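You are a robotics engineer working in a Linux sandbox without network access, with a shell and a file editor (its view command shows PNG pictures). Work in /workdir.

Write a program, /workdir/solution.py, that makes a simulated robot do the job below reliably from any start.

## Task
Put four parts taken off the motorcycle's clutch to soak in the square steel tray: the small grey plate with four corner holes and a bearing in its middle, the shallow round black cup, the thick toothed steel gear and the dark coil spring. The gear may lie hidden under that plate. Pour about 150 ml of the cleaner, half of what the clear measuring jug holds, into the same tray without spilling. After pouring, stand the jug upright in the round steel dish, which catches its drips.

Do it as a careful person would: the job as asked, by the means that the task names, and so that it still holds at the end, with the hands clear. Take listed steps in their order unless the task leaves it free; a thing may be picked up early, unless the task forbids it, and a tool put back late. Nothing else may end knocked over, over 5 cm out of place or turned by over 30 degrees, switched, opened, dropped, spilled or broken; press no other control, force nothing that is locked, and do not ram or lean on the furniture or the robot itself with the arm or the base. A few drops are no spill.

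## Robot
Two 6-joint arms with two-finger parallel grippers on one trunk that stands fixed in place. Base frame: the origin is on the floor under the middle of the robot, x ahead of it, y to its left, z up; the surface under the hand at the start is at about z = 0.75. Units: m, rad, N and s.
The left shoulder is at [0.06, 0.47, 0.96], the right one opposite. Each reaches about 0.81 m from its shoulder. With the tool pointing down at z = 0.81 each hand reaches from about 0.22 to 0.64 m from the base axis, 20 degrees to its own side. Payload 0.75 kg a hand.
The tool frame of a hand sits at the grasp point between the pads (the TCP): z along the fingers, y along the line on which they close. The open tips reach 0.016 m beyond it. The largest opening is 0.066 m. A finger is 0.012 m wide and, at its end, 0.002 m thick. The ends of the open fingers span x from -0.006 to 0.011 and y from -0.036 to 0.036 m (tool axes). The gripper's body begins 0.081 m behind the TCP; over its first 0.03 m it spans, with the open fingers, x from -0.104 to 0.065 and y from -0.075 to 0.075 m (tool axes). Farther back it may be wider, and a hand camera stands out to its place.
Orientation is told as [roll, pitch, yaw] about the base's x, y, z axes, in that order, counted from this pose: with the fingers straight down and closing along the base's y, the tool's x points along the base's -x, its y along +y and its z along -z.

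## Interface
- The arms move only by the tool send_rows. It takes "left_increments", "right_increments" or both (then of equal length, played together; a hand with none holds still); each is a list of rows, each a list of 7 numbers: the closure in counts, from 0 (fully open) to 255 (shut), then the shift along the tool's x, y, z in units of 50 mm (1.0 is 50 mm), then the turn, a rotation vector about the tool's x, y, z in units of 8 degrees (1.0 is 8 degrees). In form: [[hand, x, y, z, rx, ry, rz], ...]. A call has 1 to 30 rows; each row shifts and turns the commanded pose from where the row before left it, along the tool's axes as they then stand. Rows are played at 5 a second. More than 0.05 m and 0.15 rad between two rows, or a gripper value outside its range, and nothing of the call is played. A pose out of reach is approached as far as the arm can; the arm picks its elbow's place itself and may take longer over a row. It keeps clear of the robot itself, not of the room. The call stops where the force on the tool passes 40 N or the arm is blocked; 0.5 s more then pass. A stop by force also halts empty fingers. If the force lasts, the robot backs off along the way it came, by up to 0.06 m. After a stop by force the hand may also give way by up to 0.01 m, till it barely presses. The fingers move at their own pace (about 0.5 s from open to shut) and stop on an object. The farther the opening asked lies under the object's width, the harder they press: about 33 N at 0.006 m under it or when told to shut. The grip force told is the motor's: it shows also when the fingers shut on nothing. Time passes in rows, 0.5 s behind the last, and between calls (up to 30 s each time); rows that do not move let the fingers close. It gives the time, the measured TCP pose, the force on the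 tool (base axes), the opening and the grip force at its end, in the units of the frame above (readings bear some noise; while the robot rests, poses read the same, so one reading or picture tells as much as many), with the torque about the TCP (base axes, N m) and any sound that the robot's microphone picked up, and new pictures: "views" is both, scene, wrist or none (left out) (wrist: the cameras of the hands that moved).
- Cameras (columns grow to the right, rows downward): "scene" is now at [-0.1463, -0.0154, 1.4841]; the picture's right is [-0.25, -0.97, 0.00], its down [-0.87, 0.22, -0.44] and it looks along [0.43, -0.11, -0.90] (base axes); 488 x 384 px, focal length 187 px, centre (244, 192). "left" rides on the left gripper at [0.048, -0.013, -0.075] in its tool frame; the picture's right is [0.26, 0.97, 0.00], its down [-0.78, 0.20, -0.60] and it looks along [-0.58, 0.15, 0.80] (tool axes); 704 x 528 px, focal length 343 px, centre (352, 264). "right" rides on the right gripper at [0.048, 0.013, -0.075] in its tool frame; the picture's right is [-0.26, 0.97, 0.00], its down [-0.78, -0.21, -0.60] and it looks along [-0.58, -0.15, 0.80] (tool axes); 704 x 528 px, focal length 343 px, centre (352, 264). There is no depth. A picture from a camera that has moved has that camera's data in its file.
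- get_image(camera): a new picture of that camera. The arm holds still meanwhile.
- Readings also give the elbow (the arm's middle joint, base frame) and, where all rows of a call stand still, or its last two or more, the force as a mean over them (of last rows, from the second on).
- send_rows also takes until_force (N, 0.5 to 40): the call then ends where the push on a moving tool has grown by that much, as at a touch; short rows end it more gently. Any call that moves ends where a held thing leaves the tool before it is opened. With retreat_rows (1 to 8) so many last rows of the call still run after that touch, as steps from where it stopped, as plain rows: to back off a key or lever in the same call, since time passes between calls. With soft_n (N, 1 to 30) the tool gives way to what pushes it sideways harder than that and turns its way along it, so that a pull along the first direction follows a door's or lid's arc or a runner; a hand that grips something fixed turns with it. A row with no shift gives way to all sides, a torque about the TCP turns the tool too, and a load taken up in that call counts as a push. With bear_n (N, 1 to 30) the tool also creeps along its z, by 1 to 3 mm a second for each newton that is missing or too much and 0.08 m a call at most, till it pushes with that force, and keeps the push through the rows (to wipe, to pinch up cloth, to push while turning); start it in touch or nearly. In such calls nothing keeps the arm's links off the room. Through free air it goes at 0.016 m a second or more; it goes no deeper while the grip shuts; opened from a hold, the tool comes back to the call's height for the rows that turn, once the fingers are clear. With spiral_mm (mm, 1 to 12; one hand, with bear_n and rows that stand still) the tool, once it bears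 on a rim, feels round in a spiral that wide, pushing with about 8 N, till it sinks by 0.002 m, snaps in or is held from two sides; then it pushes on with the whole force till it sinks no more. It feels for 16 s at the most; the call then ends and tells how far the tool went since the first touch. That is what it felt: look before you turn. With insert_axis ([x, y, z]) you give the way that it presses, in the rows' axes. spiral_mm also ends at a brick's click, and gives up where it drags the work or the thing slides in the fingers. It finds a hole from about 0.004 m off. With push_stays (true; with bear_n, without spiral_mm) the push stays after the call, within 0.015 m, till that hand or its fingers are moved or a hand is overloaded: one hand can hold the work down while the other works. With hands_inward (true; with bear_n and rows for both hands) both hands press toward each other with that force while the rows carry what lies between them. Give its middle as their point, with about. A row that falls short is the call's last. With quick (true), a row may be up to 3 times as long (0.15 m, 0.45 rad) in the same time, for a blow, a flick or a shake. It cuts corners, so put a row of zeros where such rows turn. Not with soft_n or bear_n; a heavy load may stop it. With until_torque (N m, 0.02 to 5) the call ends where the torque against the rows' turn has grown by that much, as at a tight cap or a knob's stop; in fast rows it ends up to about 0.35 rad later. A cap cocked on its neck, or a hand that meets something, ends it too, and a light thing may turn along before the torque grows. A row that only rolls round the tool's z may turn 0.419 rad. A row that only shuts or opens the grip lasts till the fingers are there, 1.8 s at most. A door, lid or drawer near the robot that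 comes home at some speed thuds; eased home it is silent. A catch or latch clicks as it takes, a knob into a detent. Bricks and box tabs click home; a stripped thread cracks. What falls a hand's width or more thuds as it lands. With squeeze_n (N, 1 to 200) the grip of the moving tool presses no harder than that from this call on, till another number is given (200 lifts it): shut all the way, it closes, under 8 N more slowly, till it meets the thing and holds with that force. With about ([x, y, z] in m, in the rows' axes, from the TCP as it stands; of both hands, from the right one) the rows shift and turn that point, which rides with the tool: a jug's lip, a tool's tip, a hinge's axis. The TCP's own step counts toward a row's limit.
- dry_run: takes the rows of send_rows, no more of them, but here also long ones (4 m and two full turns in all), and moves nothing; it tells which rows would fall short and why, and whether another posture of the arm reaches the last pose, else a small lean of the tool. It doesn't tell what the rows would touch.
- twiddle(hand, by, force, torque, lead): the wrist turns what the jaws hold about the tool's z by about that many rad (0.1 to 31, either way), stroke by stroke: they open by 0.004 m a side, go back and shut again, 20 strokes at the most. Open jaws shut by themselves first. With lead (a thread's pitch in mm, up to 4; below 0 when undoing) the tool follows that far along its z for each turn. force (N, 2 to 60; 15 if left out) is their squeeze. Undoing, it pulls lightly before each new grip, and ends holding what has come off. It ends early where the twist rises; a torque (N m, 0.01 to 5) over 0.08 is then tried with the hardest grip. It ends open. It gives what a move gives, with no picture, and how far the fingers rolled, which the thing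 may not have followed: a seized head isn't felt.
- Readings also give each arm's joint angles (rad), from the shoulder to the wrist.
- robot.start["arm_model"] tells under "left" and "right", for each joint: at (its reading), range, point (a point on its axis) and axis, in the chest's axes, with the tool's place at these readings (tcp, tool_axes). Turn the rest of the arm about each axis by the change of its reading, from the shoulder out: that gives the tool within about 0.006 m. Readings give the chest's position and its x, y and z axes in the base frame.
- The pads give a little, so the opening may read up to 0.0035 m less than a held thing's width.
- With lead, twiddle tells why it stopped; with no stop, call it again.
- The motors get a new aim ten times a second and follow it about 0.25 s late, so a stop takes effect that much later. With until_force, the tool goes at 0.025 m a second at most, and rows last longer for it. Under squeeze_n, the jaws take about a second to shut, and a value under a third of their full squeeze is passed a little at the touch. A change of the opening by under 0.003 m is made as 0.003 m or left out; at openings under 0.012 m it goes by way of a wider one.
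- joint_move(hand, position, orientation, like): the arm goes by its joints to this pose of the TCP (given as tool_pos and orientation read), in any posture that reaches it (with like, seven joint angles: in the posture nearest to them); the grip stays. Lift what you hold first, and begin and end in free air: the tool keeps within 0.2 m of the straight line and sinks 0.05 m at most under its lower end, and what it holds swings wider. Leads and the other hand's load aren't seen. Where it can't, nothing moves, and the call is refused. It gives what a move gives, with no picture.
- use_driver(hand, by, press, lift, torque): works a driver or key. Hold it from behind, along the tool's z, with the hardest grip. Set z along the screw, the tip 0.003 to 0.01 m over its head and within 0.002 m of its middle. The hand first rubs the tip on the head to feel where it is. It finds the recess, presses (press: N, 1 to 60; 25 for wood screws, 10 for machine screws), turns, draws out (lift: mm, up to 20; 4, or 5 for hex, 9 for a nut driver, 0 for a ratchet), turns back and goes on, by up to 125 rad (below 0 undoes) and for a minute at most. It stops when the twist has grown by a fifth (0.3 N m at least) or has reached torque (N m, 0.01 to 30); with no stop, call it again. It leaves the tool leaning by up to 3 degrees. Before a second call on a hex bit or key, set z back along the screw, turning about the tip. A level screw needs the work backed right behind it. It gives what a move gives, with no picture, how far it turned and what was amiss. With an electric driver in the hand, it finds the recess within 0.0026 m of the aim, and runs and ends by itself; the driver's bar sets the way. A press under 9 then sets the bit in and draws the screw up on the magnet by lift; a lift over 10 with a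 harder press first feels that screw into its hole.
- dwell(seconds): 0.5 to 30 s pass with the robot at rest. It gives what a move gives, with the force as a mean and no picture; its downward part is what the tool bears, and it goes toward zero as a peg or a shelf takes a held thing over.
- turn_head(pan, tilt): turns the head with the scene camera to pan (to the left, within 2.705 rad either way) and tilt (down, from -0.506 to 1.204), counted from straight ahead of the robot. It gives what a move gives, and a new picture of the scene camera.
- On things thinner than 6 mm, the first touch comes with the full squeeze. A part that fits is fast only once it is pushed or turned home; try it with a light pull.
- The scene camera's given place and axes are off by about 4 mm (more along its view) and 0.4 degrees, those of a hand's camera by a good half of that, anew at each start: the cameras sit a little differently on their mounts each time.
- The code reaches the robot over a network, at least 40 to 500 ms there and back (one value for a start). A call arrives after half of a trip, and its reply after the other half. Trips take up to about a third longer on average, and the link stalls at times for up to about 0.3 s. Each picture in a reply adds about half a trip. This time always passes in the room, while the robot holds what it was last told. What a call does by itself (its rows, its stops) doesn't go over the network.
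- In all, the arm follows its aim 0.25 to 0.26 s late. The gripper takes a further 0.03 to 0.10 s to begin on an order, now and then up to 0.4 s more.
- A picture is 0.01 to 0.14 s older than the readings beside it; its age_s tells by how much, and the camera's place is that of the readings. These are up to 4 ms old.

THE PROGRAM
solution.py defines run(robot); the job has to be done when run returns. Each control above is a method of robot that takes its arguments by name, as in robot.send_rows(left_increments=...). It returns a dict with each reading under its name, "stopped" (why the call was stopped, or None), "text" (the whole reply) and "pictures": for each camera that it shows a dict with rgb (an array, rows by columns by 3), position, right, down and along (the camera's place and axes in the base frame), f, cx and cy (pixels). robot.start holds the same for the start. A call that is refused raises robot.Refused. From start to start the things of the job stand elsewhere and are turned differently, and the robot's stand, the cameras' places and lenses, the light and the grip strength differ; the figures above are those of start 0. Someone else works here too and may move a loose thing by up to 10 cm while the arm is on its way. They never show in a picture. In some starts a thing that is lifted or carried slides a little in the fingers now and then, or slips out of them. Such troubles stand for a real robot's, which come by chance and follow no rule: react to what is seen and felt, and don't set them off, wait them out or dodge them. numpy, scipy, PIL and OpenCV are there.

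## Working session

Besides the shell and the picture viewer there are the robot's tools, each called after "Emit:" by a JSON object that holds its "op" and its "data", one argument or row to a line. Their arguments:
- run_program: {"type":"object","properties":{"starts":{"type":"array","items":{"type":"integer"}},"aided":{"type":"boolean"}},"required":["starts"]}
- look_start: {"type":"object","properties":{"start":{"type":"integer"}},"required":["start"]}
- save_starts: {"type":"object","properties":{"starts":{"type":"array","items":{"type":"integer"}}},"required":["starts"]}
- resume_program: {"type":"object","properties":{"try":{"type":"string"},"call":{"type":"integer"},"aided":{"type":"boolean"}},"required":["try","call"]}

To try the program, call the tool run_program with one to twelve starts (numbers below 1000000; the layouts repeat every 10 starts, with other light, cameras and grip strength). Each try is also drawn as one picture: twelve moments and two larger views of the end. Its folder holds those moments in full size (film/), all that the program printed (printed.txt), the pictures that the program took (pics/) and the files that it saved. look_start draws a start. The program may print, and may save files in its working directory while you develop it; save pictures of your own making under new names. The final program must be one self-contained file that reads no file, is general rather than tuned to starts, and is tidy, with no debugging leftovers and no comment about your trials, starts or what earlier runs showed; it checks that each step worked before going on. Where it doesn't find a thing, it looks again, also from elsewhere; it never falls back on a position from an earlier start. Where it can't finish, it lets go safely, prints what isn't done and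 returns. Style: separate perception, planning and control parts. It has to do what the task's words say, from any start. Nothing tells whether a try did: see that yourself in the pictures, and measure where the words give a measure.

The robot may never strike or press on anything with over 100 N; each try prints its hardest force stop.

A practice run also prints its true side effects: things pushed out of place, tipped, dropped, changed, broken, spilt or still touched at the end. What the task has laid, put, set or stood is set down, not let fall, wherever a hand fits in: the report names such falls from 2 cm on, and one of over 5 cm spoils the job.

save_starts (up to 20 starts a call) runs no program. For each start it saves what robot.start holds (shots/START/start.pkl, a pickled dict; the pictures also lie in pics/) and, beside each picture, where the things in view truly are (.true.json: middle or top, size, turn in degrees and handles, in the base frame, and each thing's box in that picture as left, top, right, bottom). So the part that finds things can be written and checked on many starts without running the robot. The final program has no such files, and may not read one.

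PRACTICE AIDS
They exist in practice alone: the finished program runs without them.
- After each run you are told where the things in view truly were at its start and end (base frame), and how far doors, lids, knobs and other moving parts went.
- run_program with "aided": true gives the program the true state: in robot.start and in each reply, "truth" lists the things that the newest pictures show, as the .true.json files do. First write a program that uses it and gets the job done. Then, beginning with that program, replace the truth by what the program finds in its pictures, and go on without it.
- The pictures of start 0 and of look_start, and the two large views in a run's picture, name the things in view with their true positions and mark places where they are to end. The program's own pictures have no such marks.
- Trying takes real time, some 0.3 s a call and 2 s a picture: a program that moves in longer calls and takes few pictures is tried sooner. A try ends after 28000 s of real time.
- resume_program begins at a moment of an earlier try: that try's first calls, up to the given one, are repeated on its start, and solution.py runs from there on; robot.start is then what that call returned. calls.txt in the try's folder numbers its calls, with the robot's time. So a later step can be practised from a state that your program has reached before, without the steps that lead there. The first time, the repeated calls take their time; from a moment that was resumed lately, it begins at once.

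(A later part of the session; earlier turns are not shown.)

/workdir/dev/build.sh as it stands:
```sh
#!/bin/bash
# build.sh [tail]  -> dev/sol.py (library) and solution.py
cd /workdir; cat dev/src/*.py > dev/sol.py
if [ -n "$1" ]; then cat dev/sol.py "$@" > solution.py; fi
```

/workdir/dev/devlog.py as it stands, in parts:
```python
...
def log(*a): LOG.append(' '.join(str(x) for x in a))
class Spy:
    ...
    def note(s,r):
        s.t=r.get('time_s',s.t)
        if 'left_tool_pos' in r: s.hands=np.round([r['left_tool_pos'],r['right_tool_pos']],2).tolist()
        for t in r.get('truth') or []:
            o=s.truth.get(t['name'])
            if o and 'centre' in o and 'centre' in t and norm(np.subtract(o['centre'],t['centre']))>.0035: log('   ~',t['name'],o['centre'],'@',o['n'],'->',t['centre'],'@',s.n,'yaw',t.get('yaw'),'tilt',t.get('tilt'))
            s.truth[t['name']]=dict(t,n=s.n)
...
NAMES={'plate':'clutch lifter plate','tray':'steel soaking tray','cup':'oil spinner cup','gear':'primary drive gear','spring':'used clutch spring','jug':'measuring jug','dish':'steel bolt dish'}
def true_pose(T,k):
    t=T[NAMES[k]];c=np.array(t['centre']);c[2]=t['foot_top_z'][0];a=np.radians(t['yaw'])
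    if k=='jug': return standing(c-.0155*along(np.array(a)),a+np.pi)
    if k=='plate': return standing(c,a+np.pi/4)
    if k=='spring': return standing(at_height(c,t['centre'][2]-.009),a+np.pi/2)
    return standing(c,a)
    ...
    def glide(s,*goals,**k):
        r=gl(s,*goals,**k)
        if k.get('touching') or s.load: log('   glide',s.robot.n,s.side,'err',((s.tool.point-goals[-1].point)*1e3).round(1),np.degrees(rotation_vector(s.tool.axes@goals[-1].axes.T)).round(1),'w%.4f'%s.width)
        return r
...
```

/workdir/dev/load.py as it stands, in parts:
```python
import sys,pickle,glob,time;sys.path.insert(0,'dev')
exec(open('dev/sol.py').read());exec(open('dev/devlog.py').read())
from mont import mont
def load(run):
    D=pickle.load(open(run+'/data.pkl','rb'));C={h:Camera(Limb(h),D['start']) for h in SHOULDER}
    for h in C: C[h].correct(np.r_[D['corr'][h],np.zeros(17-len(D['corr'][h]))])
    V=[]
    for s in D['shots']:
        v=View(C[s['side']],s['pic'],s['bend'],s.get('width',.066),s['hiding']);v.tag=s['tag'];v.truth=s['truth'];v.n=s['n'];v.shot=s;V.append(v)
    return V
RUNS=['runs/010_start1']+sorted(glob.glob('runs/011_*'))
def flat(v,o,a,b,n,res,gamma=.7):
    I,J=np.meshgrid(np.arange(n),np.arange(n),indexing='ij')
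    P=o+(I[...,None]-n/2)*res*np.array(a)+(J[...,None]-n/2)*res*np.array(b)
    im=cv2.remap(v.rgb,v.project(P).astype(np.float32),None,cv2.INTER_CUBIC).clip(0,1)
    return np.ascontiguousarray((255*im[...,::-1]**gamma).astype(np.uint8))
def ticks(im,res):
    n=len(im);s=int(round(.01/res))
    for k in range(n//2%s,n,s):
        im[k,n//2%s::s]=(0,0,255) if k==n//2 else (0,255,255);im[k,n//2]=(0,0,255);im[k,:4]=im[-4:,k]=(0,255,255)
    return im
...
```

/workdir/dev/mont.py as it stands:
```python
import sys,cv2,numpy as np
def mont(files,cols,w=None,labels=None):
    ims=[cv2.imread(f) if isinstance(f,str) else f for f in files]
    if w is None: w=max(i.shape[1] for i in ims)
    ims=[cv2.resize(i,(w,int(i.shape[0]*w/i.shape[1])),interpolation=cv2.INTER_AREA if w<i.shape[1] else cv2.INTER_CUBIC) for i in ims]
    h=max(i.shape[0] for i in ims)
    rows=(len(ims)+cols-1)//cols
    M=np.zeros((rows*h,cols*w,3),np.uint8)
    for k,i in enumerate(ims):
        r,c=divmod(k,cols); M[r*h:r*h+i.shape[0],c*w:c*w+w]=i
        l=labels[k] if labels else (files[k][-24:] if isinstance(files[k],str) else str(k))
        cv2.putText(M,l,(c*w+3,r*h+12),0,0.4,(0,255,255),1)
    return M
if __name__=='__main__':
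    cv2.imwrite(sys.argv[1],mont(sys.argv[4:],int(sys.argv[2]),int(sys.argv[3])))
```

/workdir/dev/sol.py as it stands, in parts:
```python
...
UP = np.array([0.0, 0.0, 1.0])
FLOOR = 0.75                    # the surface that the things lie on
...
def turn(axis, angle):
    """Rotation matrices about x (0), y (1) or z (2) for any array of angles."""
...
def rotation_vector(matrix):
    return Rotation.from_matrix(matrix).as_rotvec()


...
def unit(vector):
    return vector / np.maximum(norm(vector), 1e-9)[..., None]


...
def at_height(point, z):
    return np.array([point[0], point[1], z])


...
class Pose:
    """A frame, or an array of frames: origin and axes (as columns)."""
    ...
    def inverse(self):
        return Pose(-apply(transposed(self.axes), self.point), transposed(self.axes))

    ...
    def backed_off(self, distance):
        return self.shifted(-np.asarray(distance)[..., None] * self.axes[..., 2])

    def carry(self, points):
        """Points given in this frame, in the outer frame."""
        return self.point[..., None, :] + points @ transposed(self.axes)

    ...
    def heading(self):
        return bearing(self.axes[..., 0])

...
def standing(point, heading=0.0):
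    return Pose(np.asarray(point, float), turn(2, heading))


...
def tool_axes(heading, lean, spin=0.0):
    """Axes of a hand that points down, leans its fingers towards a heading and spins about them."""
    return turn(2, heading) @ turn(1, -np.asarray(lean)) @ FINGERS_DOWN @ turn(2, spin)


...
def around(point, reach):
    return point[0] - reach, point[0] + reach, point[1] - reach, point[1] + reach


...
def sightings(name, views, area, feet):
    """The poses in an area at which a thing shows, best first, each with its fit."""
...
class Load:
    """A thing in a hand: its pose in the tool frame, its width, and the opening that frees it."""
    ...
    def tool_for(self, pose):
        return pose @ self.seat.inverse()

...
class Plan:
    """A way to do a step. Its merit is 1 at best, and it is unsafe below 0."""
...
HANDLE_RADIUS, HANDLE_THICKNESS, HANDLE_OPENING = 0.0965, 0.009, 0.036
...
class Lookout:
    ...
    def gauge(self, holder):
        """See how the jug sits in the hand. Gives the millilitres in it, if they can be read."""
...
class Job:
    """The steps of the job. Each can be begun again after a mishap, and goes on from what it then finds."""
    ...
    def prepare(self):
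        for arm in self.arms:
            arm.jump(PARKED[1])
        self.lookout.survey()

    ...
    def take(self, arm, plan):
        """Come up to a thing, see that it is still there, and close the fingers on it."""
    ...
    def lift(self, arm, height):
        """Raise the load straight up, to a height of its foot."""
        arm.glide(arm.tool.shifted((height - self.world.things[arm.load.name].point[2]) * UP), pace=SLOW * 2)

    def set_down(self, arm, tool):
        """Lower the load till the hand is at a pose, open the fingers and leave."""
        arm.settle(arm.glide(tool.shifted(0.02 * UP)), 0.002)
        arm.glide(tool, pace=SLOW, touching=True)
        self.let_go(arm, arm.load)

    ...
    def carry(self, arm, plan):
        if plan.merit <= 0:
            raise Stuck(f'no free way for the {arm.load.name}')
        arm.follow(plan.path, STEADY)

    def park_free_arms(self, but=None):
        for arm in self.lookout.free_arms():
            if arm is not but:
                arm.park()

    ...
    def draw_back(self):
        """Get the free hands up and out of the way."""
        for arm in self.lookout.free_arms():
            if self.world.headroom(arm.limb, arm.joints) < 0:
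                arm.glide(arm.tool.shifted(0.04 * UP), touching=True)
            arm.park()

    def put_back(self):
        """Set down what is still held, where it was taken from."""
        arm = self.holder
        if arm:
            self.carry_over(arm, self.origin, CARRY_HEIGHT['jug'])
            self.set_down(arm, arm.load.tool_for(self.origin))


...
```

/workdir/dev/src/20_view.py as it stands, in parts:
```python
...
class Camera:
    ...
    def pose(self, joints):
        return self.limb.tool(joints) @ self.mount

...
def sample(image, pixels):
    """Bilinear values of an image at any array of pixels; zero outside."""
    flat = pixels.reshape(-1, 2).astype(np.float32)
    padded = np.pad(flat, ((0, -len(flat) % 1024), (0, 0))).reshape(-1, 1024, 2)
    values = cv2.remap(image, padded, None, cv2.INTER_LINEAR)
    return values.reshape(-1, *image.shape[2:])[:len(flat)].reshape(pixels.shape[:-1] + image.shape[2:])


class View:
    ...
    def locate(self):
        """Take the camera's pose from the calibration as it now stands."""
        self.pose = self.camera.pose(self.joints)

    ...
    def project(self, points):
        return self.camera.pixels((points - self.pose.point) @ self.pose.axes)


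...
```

View /workdir/runs/012_start0/film.png

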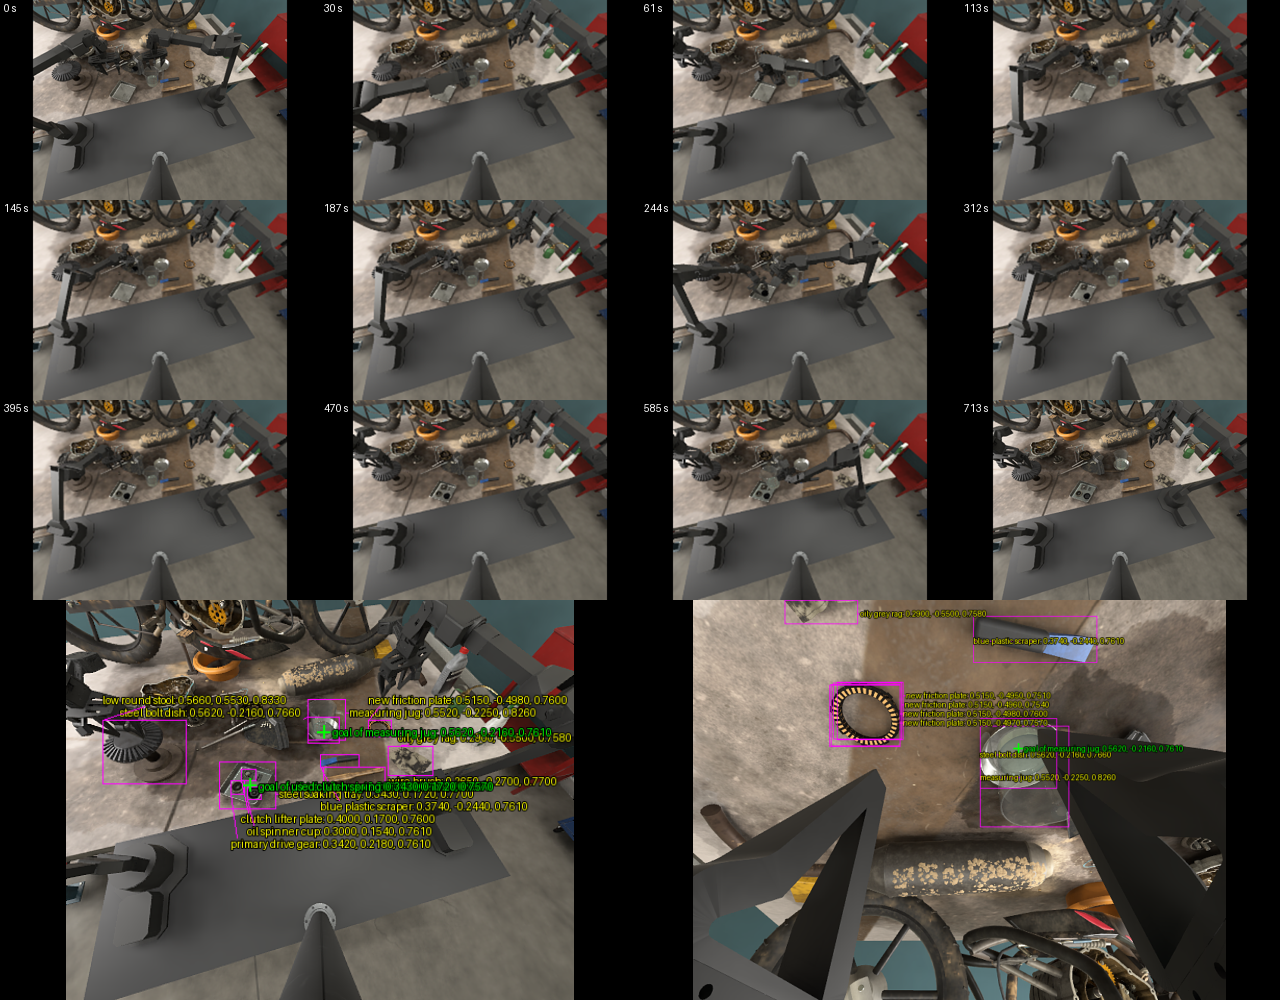

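```bash
cd /workdir; python - <<'E'
p='dev/devlog.py';s=open(p).read()
s=s.replace("if o and 'centre' in o and 'centre' in t and","if o and t['name'] in NAMES.values() and")
s=s.replace("log('   ~',t['name'],o['centre'],'@',o['n'],'->',t['centre'],'@',s.n,'yaw',t.get('yaw'),'tilt',t.get('tilt'))","log('   ~',t['name'].split()[-1],'@%d-%d'%(o['n'],s.n),t['centre'],'y',t.get('yaw'),'t',t.get('tilt'),'' if any(a.load and NAMES[a.load.name]==t['name'] for j in JOB for a in j.arms) else 'FREE from %s'%o['centre'])")
open(p,'w').write(s)
E
grep -v -e 'flange bolt' -e 'friction plate' -e 'clutch plate' runs/012_start0/log.txt | awk '/^> 59 /{f=1} /^> 248 /{f=0} f' | grep -v -e '^> .* \(lift\|carry\|watch\|locate\|gauge\)' -e 'unmoved tray' -e plan_place | sed 's/\] @.*->/>/' | grep -v '~' | cut -c1-130
```

```text
> 59 162s set_down left [0.3911 0.1717 0.7771] y-174 t139.9
   glide 60 left err [-0.8 -0.2  1.2] [ 0.2  0.2 -0.5] w0.0304
   glide 61 left err [ 0.9 -2.2  3.1] [-0.1 -0.5 -0.3] w0.0294
   glide 63 left err [ 0.8  1.2 -0.1] [0.3 0.  0.3] w0.0506
   70 sightings plate V19+3 = [0.3997 0.1701 0.7539] y67 t0.0 f0.45; [0.3934 0.1667 0.7613] y67 t0.0 f0.26  
> 70 181s soak cup
   76 sightings cup V22+3 = [0.5848 0.0431 0.7525] y0 t0.0 f0.43; [0.6429 0.0801 0.7475] y0 t0.0 f0.38; [0.5806 0.0422 0.759 ] y0 
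   76 plan_pick cup = Plan(0.30 [0.582 0.043 0.775] h-5 l0.78)  
> 76 193s take left Plan(0.30 [0.582 0.043 0.775] h-5 l0.78)
   unmoved cup V25+1 f0.31 [1.2 0.5 0. ]
   glide 87 left err [ 0.4 -1.7  3. ] [-0.3 -0.3 -0.2] w0.0655
   shut 88 left w0.0545 F 32.7
   glide 89 left err [ 0.7 -0.   1.2] [-0.2 -0.2 -0. ] w0.0545
> 95 249s set_down left [0.2991 0.1543 0.7749] y30 t136.2
   glide 96 left err [ 1.3  1.5 -0.6] [ 0.1 -0.6 -0.4] w0.0545
   glide 98 left err [0.  0.1 3.3] [0.2 0.3 0.4] w0.0545
   glide 100 left err [-0.6 -1.   2.8] [-0.2 -0.  -0. ] w0.0655
   106 sightings cup V27+3 = [0.2993 0.1537 0.7533] y0 t0.0 f0.49; [0.2995 0.1548 0.758 ] y0 t0.0 f0.34  
> 106 270s soak gear
   112 sightings gear V30+3 = [0.6386 0.0784 0.7531] y0 t0.0 f0.50; [0.6358 0.0801 0.759 ] y0 t0.0 f0.35  
   112 plan_pick gear = Plan(0.55 [0.637 0.08  0.775] h-30 l0.74)  
> 112 283s take left Plan(0.55 [0.637 0.08  0.775] h-30 l0.74)
   unmoved gear V33+1 f0.37 [0.5 0.4 0. ]
   glide 124 left err [-0.4  0.8 -0.2] [ 0.1  0.2 -0.1] w0.0655
   shut 125 left w0.0570 F 33.1
   glide 126 left err [-1.7  0.7 -7.4] [0.4 0.7 0.2] w0.0570
> 135 359s set_down left [0.3408 0.2188 0.7791] y-102 t146.5
   glide 136 left err [-1.9 -2.   0.1] [-0.6  0.4  0.3] w0.0570
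   glide 139 left err [0.4 0.4 0.6] [-0.1 -0.3  0.3] w0.0570
   glide 141 left err [ 2.9 -1.7  4.7] [-0.5 -0.5  0. ] w0.0660
   147 sightings gear V35+3 = [0.3414 0.2178 0.7524] y0 t0.0 f0.50; [0.2991 0.1553 0.7559] y0 t0.0 f0.34; [0.3409 0.2135 0.7615] y
> 147 378s soak spring
   153 sightings spring V38+3 = [0.572 0.2   0.75 ] y0 t0.0 f0.68  
   153 plan_pick spring = Plan(0.94 [0.576 0.201 0.77 ] h8 l0.10)  
> 153 389s take left Plan(0.94 [0.576 0.201 0.77 ] h8 l0.10)
   unmoved spring V41+1 f0.64 [1. 0. 0.]
   glide 164 left err [-2.6  0.5 -3.1] [0.  0.2 0.2] w0.0361
   shut 165 left w0.0170 F 32.6
   glide 166 left err [-0.5 -0.9  0.4] [-0.6 -0.1 -0.4] w0.0168
> 170 430s set_down left [0.3687 0.1173 0.7723] y151 t174.3
   glide 171 left err [-1.7  1.3 -3.6] [0.4 0.5 0. ] w0.0168
   glide 176 left err [-3.   1.4 -1.9] [ 0.4  0.4 -0.1] w0.0168
   glide 178 left err [-0.1  0.2  1. ] [-0.2 -0.2 -0.2] w0.0359
   185 sightings spring V43+3 = [0.3649 0.1248 0.75  ] y150 t0.0 f0.71  
> 185 456s pour 
   191 sightings tray V46+3 = [0.342  0.1718 0.749 ] y56 t0.0 f0.54  
   198 sightings dish V49+3 = [ 0.5594 -0.2179  0.7504] y0 t0.0 f0.55  
   204 sightings jug V52+3 = [ 0.3876 -0.0864  0.7497] y96 t0.0 f0.43  
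   204 jug_contents V52+3 [ 0.3876 -0.0864  0.7497] y96 t0.0 = 302.681  
> 205 494s take right Plan(0.97 [ 0.399 -0.182  0.849] h6 l1.27)
   unmoved jug V55+1 f0.43 [-0.  -2.2  0. ]
   unmoved jug V55+1 f0.43 [-0.  -2.2  0. ]
   glide 218 right err [-0.1 -1.2 -0.6] [-0.1  0.2  0.2] w0.0361
   shut 219 right w0.0055 F 32.9
   glide 220 right err [-1.2 -1.5 -8.1] [-2.3  1.   0.5] w0.0051
   226 refit_jug V56+3 [ 0.3844 -0.0921  0.8038] y96 t2.3 = [ 0.3793 -0.0954  0.8033] y95 t3.9 f0.33  
   226 jug_contents V56+3 [ 0.3793 -0.0954  0.8033] y95 t3.9 = 295.711  
   234 refit_jug V59+3 [0.3753 0.0765 0.8135] y109 t0.5 = [0.3736 0.076  0.8124] y108 t1.4 f0.27  
   234 jug_contents V59+3 [0.3736 0.076  0.8124] y108 t1.4 = 292.729  
> 237 560s tip right 1.131 0.917
   glide 238 right err [1.  0.1 0.6] [1.6 0.7 0. ] w0.0048
   glide 239 right err [-1.1 -0.3  0.6] [ 0.3  0.3 -0.4] w0.0048
   glide 242 right err [-0.3 -2.6 -5. ] [-1.9 -0.1  0.5] w0.0046
   248 refit_jug V63+3 [0.3704 0.0746 0.812 ] y108 t1.9 = [0.3679 0.0697 0.8086] y111 t3.2 f0.27  
   248 jug_contents V63+3 [0.3679 0.0697 0.8086] y111 t3.2 = 194.978  
```

```bash
cd /workdir; cat > dev/sh.py <<'E'
exec(open('dev/load.py').read())
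D=pickle.load(open(sys.argv[1]+'/data.pkl','rb'));S=D['shots'];I=[int(a) for a in sys.argv[4:]]
cv2.imwrite('out/a.png',mont([np.ascontiguousarray(S[i]['pic']['rgb'][...,::-1]) for i in I],int(sys.argv[2]),int(sys.argv[3]),['%d %s %s @%d'%(i,S[i]['side'],S[i]['tag'],S[i]['n']) for i in I]))
E
python dev/sh.py runs/012_start0 3 560 25 30 33 46 52 56 67 68 74
```

```text
(no output)
```

View /workdir/out/a.png

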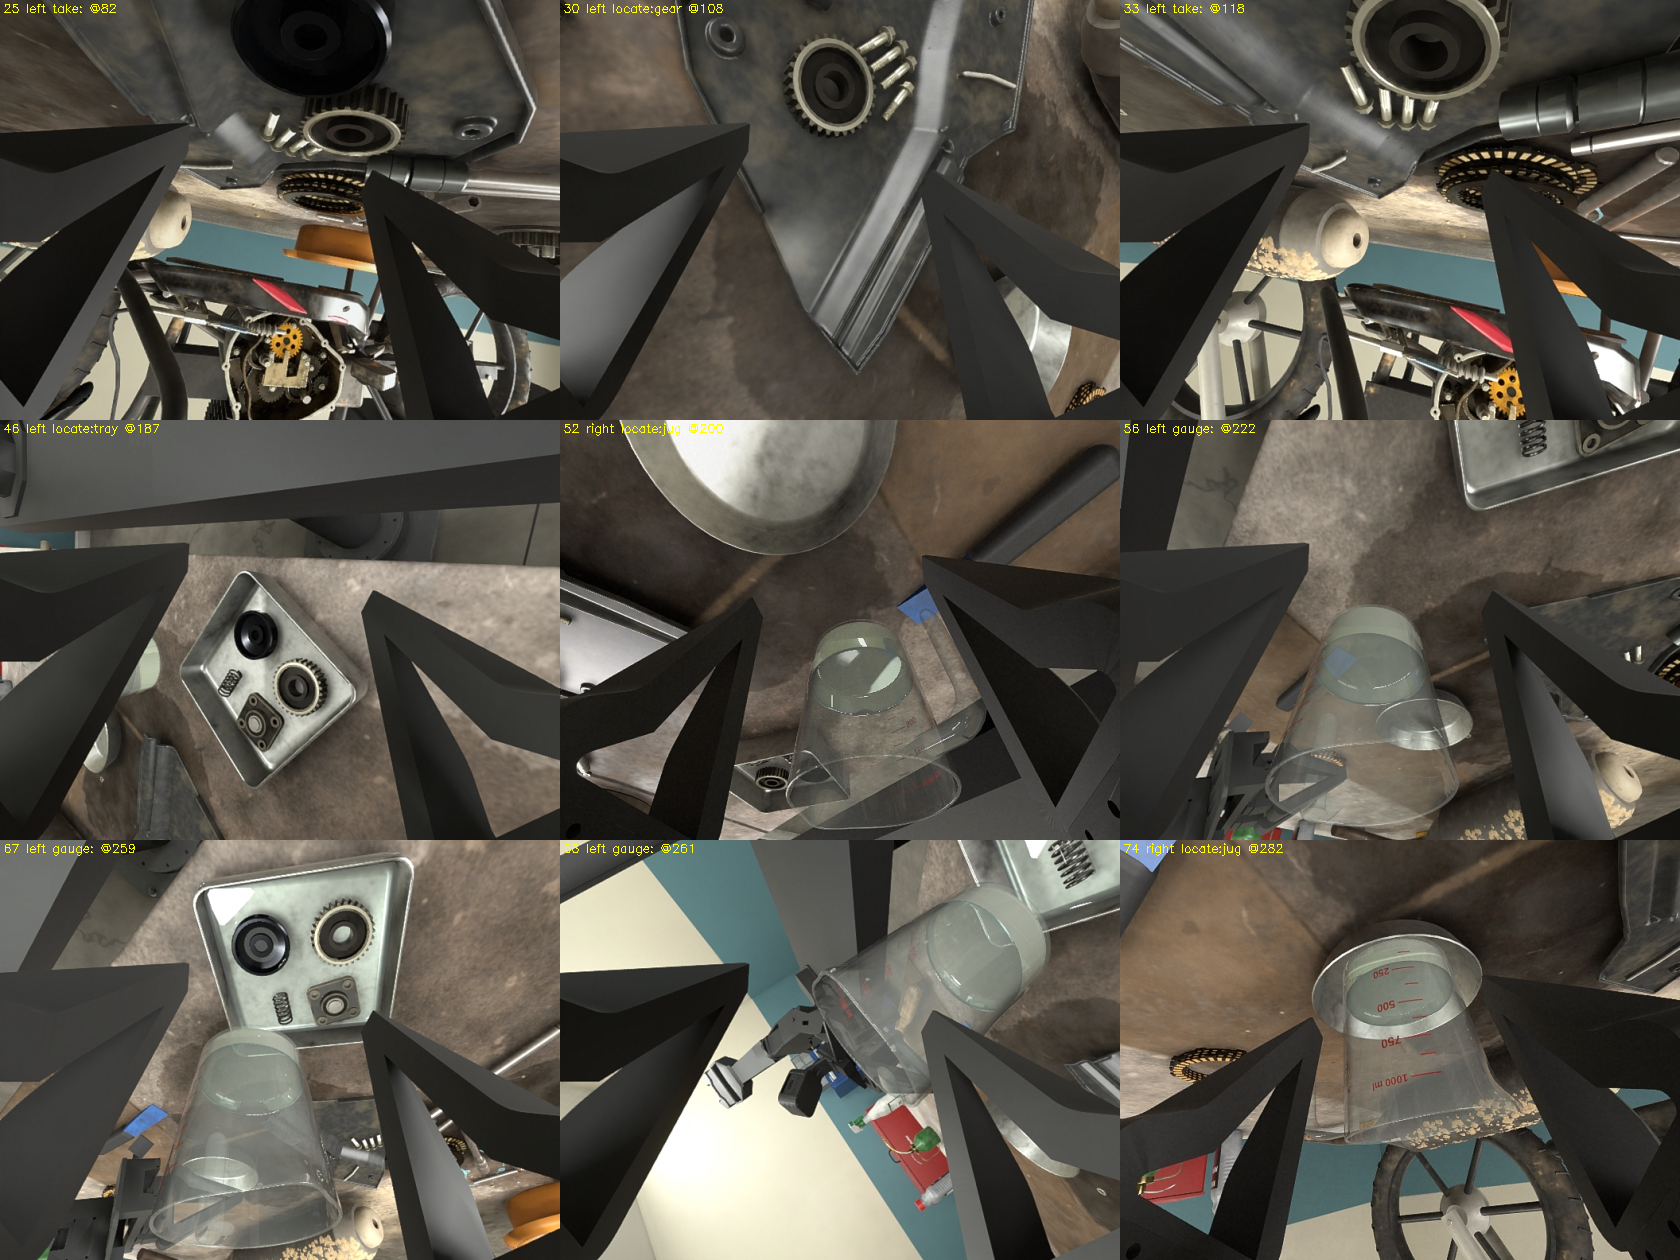

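```bash
cd /workdir; cat > dev/u8.py <<'E'
exec(open('dev/load.py').read())
ims=[]
for run in (RUNS[1],RUNS[4],RUNS[7]):
    V=load(run);S=[v for v in V if v.tag=='survey'];T=true_pose(V[-1].truth,'jug');J=sightings('jug',S,around(T.point,.03),[FLOOR])[0][0]
    C=sorted([v for v in V if v.tag in('jug','survey') and sample(v.free,v.project(J.carry(np.array([[-.1,0,.13],[-.06,0,.13]])))).min()>.9],key=lambda v:unit(J.point-v.pose.point)[2])
    for v in C[:4]: ims.append(ticks(flat(v,J.carry(np.array([[-.08,0,.128]]))[0],J.axes[:,1],J.axes[:,0],320,.00025),.00025))
cv2.imwrite('out/a.png',mont(ims,4))
E
python dev/u8.py
cat > dev/x3.py <<'E'
def run(robot):
    robot=Spy(robot);SPY.append(robot);job=Job(robot);JOB.append(job);W=job.world
    job.prepare();R=job.arms[1]
    for pitch,h,depth in ((.3,.1,.002),(.3,.1,-.004),(.3,.095,.008),(.3,.09,.015),(.3,.075,.002),(.55,.085,.002),(.55,.08,.009),(.1,.1,.002)):
        try:
            job.lookout.locate('jug');job.park_free_arms()
            W.things['jug']=jug=standing(at_height(W.things['jug'].point,FLOOR),true_pose(robot.truth,'jug').heading())
            hold=Pose(np.array([-HANDLE_RADIUS,0,h]),tool_axes(-np.pi/2,np.pi/2-pitch)).backed_off(-depth)
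            load=Load('jug',hold.inverse(),.005,.036,True);job.take(R,Plan(1,jug@hold,load));w=[R.width];out=[]
            def sag():
                job.lookout.gauge(R);job.park_free_arms();d=load.seat.inverse()@R.load.seat;w.append(R.width)
                out.append('%s %s t%d'%(np.degrees(rotation_vector(d.axes)).round(1),((d@standing([-.0965,0,h])).point*1e3-[-96.5,0,h*1e3]).round(0),robot.truth[NAMES['jug']]['tilt']))
            job.lift(R,.815);sag()
            up=standing(at_height(jug.point,.815),jug.heading());t=Pose(up.point+.04*UP-.03*up.axes[:,0],up.axes@turn(1,.8))
            for _ in range(2): R.glide(R.load.tool_for(up),R.load.tool_for(t));R.glide(R.load.tool_for(up))
            sag();R.glide(R.load.tool_for(up));job.set_down(R,R.load.tool_for(jug));print(pitch,h,depth,np.round(w,4),*out)
        except (Stuck,Stopped) as e: print(pitch,h,depth,e);job.draw_back();job.put_back()
E
dev/build.sh dev/devlog.py dev/x3.py
```

```text
(no output)
```

View /workdir/out/a.png

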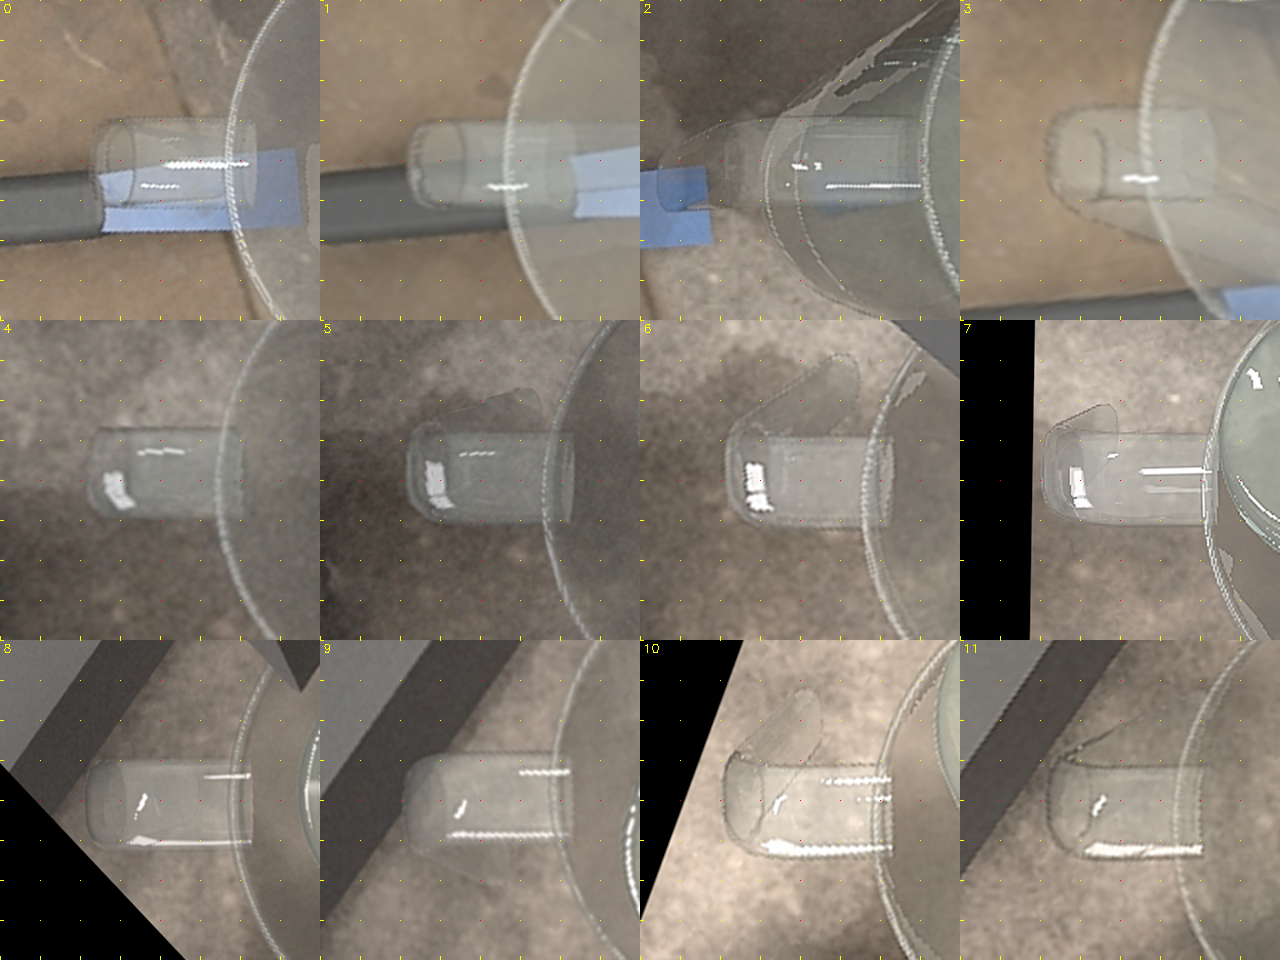

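Emit:
{"op": "run_program", "data": {
  "starts": [0],
  "aided": true
}}

```text
start 0: the program ran to its end; ended at 892 s after 377 calls; force stops 0; side effects: none; picture: runs/013_start0/film.png
truly, at the start (base frame, m): clutch lifter plate middle [0.632, 0.066, 0.774], turned -112.0 degrees; steel soaking tray middle [0.343, 0.172, 0.77], turned -124.0 degrees; oil spinner cup middle [0.585, 0.044, 0.76], turned -90.0 degrees; primary drive gear middle [0.639, 0.079, 0.76], turned -90.0 degrees; used clutch spring middle [0.572, 0.2, 0.759], turned -90.0 degrees; measuring jug middle [0.389, -0.1, 0.822], turned -90.0 degrees; steel bolt dish middle [0.562, -0.216, 0.766], turned -173.0 degrees; wire brush middle [0.265, -0.27, 0.77], turned 88.0 degrees; blue plastic scraper middle [0.374, -0.244, 0.761], turned 85.0 degrees; black side panel middle [0.653, 0.051, 0.762], turned -90.0 degrees; clutch flange bolt middle [0.667, 0.034, 0.757], turned 75.0 degrees; socket extension bar middle [0.644, 0.252, 0.763], turned -90.0 degrees; small washer middle [0.683, -0.225, 0.751], turned -90.0 degrees; clutch flange bolt middle [0.683, 0.045, 0.757], turned 64.0 degrees
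truly, at the end (base frame, m): clutch lifter plate middle [0.632, 0.066, 0.774], turned -112.0 degrees; steel soaking tray middle [0.343, 0.172, 0.77], turned -124.0 degrees; oil spinner cup middle [0.585, 0.044, 0.76], turned -90.0 degrees; primary drive gear middle [0.639, 0.079, 0.76], turned -90.0 degrees; measuring jug middle [0.414, -0.1, 0.822], turned -69.0 degrees; steel bolt dish middle [0.562, -0.216, 0.766], turned -173.0 degrees; blue plastic scraper middle [0.374, -0.244, 0.761], turned 85.0 degrees; wire brush middle [0.265, -0.27, 0.77], turned 88.0 degrees; oily grey rag middle [0.29, -0.55, 0.758], its own corners [[0.351, -0.473, 0.751], [0.385, -0.562, 0.751], [0.261, -0.656, 0.751], [0.201, -0.539, 0.749]], 72% lying open; new friction plate middle [0.515, -0.498, 0.76], turned -57.0 degrees; low round stool middle [0.566, 0.553, 0.833], turned -90.0 degrees; new friction plate middle [0.515, -0.497, 0.757], turned -68.0 degrees; new friction plate middle [0.515, -0.496, 0.754], turned -79.0 degrees; new friction plate middle [0.515, -0.495, 0.751], turned -90.0 degrees
0.3 0.1 0.002 [0.008  0.0083 0.0083] [-1.9  5.5  2.2] [ 2. -3. -0.] t8 [-1.3  6.3  0.8] [ 1.  1. -0.] t2
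0.3 0.1 -0.004 [0.0092 0.0092 0.0092] [-0.2  0.3 -7. ] [-4.  4. -6.] t8 [ -3.2   2.4 -11. ] [-3. 13. -7.] t7
0.3 0.095 0.008 [0.0057 0.0055 0.0046] [-1.1  3.8 -0.2] [-0.  1.  1.] t6 [ 0.4  4.4 -1.9] [-1.  5. -3.] t2
0.3 0.09 0.015 [0.0062 0.006  0.0062] [-1.   3.4 -0.2] [-0. -6. -1.] t5 [-0.7  4.6 -0.7] [-1. -7. -1.] t1
0.3 0.075 0.002 the right arm cannot reach along a straight line
0.55 0.085 0.002 [0.0097 0.0094 0.0094] [-0.8  4.4  0.9] [ 1. -9.  3.] t6 [-0.7  5.1 -0.8] [-3. -6. -1.] t1
0.55 0.08 0.009 [0.0094 0.0097 0.0097] [-1.3  3.7 -0.7] [  0. -11.   1.] t6 [-1.   4.9 -3.1] [-3. -7. -3.] t2
0.1 0.1 0.002 the right arm cannot reach along a straight line
```

```bash
cd /workdir; ls dev dev/src; cat dev/build.sh; wc dev/src/*; cat dev/src/00_head.py dev/src/10_kin.py
```

```text
dev:
ba.py
ba_show.py
build.sh
design.py
devlog.py
e1.py
e2.py
e3.py
e4.py
e5.py
e6.py
errfit.py
fric.py
lib0.py
lib1.py
load.py
mont.py
o1.py
o2.py
o3.py
o4.py
replay.py
sfm.py
sh.py
sol.py
src
t1.py
t10.py
t2.py
t3.py
t4.py
t5.py
t6.py
t7.py
t8.py
t9.py
truths.py
u1.py
u2.py
u2b.py
u3.py
u4.py
u5.py
u6.py
u7.py
u8.py
vol.py
x1.py
x2.py
x3.py

dev/src:
00_head.py
10_kin.py
20_view.py
30_find.py
40_world.py
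50_plan.py
60_arm.py
70_job.py
#!/bin/bash
# build.sh [tail]  -> dev/sol.py (library) and solution.py
cd /workdir; cat dev/src/*.py > dev/sol.py
if [ -n "$1" ]; then cat dev/sol.py "$@" > solution.py; fi
  124   437  3843 dev/src/00_head.py
  112   724  5463 dev/src/10_kin.py
  176   899  8773 dev/src/20_view.py
  279  1731 13595 dev/src/30_find.py
  188  1054  9110 dev/src/40_world.py
  294  1726 14205 dev/src/50_plan.py
  164   777  7463 dev/src/60_arm.py
  395  1760 17406 dev/src/70_job.py
 1732  9108 79858 total
"""Put four clutch parts into the steel tray, pour 150 ml of cleaner over them, stand the jug in the dish.

The file has five parts: geometry, kinematics, perception, planning and control. Lengths are in
metres and angles in radians, in the robot's base frame unless a name says otherwise.
"""
import itertools
from dataclasses import dataclass, replace

import cv2
import numpy as np
from scipy.spatial import cKDTree
from scipy.spatial.transform import Rotation

# ======================================================================================
# Geometry: frames, and the dimensions of the robot and of the things of the job
# ======================================================================================

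UP = np.array([0.0, 0.0, 1.0])
FLOOR = 0.75                    # the surface that the things lie on
CLUTTER_TOP = 0.795             # tools and parts that lie about stay below this
DECK_FRONT, DECK_TOP = 0.18, 0.835
WORK_AREA = (0.19, 0.78, -0.48, 0.46)   # x from, x to, y from, y to


def turn(axis, angle):
    """Rotation matrices about x (0), y (1) or z (2) for any array of angles."""
    angle = np.asarray(angle, float)
    i, j = (axis + 1) % 3, (axis + 2) % 3
    matrix = np.zeros(angle.shape + (3, 3))
    matrix[..., axis, axis] = 1
    matrix[..., i, i] = matrix[..., j, j] = np.cos(angle)
    matrix[..., j, i] = np.sin(angle)
    matrix[..., i, j] = -np.sin(angle)
    return matrix


def rotation(vector):
    return Rotation.from_rotvec(vector).as_matrix()


def rotation_vector(matrix):
    return Rotation.from_matrix(matrix).as_rotvec()


def transposed(matrix):
    return np.swapaxes(matrix, -1, -2)


def apply(matrix, vector):
    return np.einsum('...ij,...j->...i', matrix, vector)


def norm(vector):
    return np.linalg.norm(vector, axis=-1)


def unit(vector):
    return vector / np.maximum(norm(vector), 1e-9)[..., None]


def wrap(angle):
    return (angle + np.pi) % (2 * np.pi) - np.pi


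def bearing(vector):
    return np.arctan2(vector[..., 1], vector[..., 0])


def along(heading):
    """Level unit vectors that point in these headings."""
    return np.stack([np.cos(heading), np.sin(heading), np.zeros_like(heading)], -1)


def at_height(point, z):
    return np.array([point[0], point[1], z])


def combinations(*ranges):
    """One flat array for each range, running through all their combinations."""
    return [grid.ravel() for grid in np.meshgrid(*ranges, indexing='ij')]


@dataclass
class Pose:
    """A frame, or an array of frames: origin and axes (as columns)."""
    point: np.ndarray
    axes: np.ndarray

    def __matmul__(self, other):
        return Pose(self.point + apply(self.axes, other.point), self.axes @ other.axes)

    def __getitem__(self, index):
        return Pose(self.point[index], self.axes[index])

    def inverse(self):
        return Pose(-apply(transposed(self.axes), self.point), transposed(self.axes))

    def shifted(self, shift):
        return Pose(self.point + shift, self.axes)

    def backed_off(self, distance):
        return self.shifted(-np.asarray(distance)[..., None] * self.axes[..., 2])

    def carry(self, points):
        """Points given in this frame, in the outer frame."""
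        return self.point[..., None, :] + points @ transposed(self.axes)

    def towards(self, other, fractions):
        """Frames on the straight way to another one."""
        fractions = np.asarray(fractions)[:, None]
        spin = rotation_vector(self.axes.T @ other.axes)
        return Pose(self.point + fractions * (other.point - self.point), self.axes @ rotation(fractions * spin))

    def heading(self):
        return bearing(self.axes[..., 0])

    def tilt(self):
        return np.arccos(np.clip(self.axes[..., 2, 2], -1, 1))


def standing(point, heading=0.0):
    return Pose(np.asarray(point, float), turn(2, heading))


# ======================================================================================
# Kinematics
# ======================================================================================

SHOULDER = {'left': np.array([0.06, 0.47, 0.96]), 'right': np.array([0.06, -0.47, 0.96])}
MIRROR = {'left': np.array([-1, 1, 1, -1, 1, -1]), 'right': np.ones(6)}
UPPER_ARM, FOREARM, HAND_LENGTH = np.array([0.0596, 0.0, 0.3]), 0.3, 0.2
JOINT_LOW = np.array([-3.054, -1.815, 0.035, -3.054, -1.83, -3.054])
JOINT_HIGH = np.array([3.054, 1.2217, 3.107, 3.054, 2.199, 3.054])
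FINGERS_DOWN = np.diag([-1.0, 1.0, -1.0])
WRIST_TO_TOOL = turn(1, np.pi / 2)
FULL_OPENING = 0.066


def tool_axes(heading, lean, spin=0.0):
    """Axes of a hand that points down, leans its fingers towards a heading and spins about them."""
    return turn(2, heading) @ turn(1, -np.asarray(lean)) @ FINGERS_DOWN @ turn(2, spin)


class Limb:
    """The linkage of one arm. Joint vectors are the motors' readings; any array of them will do."""

    def __init__(self, side):
        self.side = side
        self.base = standing(SHOULDER[side])    # calibration corrects the base and the offsets
        self.offsets = np.zeros(6)
        self.posture = None

    def links(self, joints):
        """Elbow, wrist and tool pose."""
        q = np.moveaxis((joints + self.offsets) * MIRROR[self.side], -1, 0)
        upper = self.base.axes @ turn(2, q[0]) @ turn(1, q[1])
        lower = upper @ turn(1, q[2] - np.pi / 2)
        hand = lower @ turn(0, q[3]) @ turn(1, q[4]) @ turn(0, q[5])
        elbow = self.base.point + upper @ UPPER_ARM
        wrist = elbow + FOREARM * lower[..., 0]
        return elbow, wrist, Pose(wrist + HAND_LENGTH * hand[..., 0], hand @ WRIST_TO_TOOL)

    def tool(self, joints):
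        return self.links(joints)[2]

    def solve(self, tool, bend):
        """Joint vectors for tool poses, with the wrist bent to the given side; NaN out of reach."""
        tool = self.base.inverse() @ tool
        wrist = tool.point - HAND_LENGTH * tool.axes[..., 2]
        span, upper, kink = norm(wrist), norm(UPPER_ARM), np.arctan2(UPPER_ARM[0], UPPER_ARM[2])
        with np.errstate(invalid='ignore'):
            at_shoulder = np.arccos((upper ** 2 + span ** 2 - FOREARM ** 2) / (2 * upper * span))
            at_elbow = np.arccos((upper ** 2 + FOREARM ** 2 - span ** 2) / (2 * upper * FOREARM))
        base = bearing(wrist)
        shoulder = np.arctan2(norm(wrist[..., :2]), wrist[..., 2]) - at_shoulder - kink
        elbow = np.pi - at_elbow + kink
        rest = transposed(turn(2, base) @ turn(1, shoulder + elbow - np.pi / 2)) @ tool.axes @ WRIST_TO_TOOL.T
        return MIRROR[self.side] * np.stack([
            base, shoulder, elbow,
            np.arctan2(bend * rest[..., 1, 0], -bend * rest[..., 2, 0]),
            bend * np.arccos(np.clip(rest[..., 0, 0], -1, 1)),
            np.arctan2(bend * rest[..., 0, 1], bend * rest[..., 0, 2])], -1) - self.offsets

    def spheres(self, joints, opening=FULL_OPENING):
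        """Centres and radii of spheres that cover the hand, the forearm and, last, the upper arm."""
        elbow, wrist, tool = self.links(joints)
        hand = hand_spheres(opening)
        share = np.linspace(0, 1, 7)[:, None]
        upper = self.base.point + share * (elbow - self.base.point)[..., None, :]
        lower = elbow[..., None, :] + share * (wrist - elbow)[..., None, :]
        return np.concatenate([tool.carry(hand[:, :3]), lower, upper], -2), np.r_[hand[:, 3], [0.04] * 14]


def bend_of(joints):
    return 1 if joints[4] > 0 else -1


def comfort(joints):
    """How far postures are from joint limits, a straight wrist and a straight elbow; bad below 0."""
    limits = np.minimum(joints - JOINT_LOW, JOINT_HIGH - joints).min(-1) - 0.07
    margin = np.minimum(limits, np.minimum(np.abs(joints[..., 4]) - 0.25, joints[..., 2] - 0.42))
    return np.nan_to_num(margin, nan=-1.0)


def read_tool(reply, side):
    axes = Rotation.from_euler('xyz', reply[side + '_orientation']).as_matrix() @ FINGERS_DOWN
    return Pose(np.array(reply[side + '_tool_pos']), axes)


def read_joints(reply, side):
    """The six joint angles, taken from the tool's pose where that reads finer than they do."""
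    coarse = np.delete(reply[side + '_joint angles'], 2)
    fine = Limb(side).solve(read_tool(reply, side), bend_of(coarse))
    return fine if np.all(np.abs(fine - coarse) < 0.03) else coarse


def finger_points(opening):
    """Points on the edges of both wedge-shaped fingers, in the tool frame."""
    z = np.linspace(0.015, -0.06, 11)
    share = (0.015 - z) / 0.065
    sides = (-0.004 - 0.024 * share, 0.003 - 0.003 * share, 0.010 + 0.018 * share)
    faces = (opening / 2 + 0.005 * share, opening / 2 + 0.003 + 0.028 * share)
    finger = np.concatenate([np.stack([x, y, z], -1) for x in sides for y in faces])
    return np.stack([finger, finger * [1, -1, 1]])


def hand_spheres(opening):
    """Rows of x, y, z and radius that cover the hand, in the tool frame."""
    fingers = np.pad(finger_points(opening).reshape(-1, 3), ((0, 0), (0, 1)))
    rail = [(x, y, -0.096, 0.016) for x in (-0.016, 0.016) for y in np.linspace(-0.06, 0.06, 7)]
    lens = [(0.05, y, z, 0.013) for y in (-0.013, 0.013) for z in (-0.078, -0.096)]
    housing = [(x, 0, -0.108, 0.03) for x in (-0.055, -0.085)]
    motor = [(0, 0, z, 0.042) for z in (-0.135, -0.165, -0.2)]
    return np.concatenate([fingers, rail, lens, housing, motor])
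```

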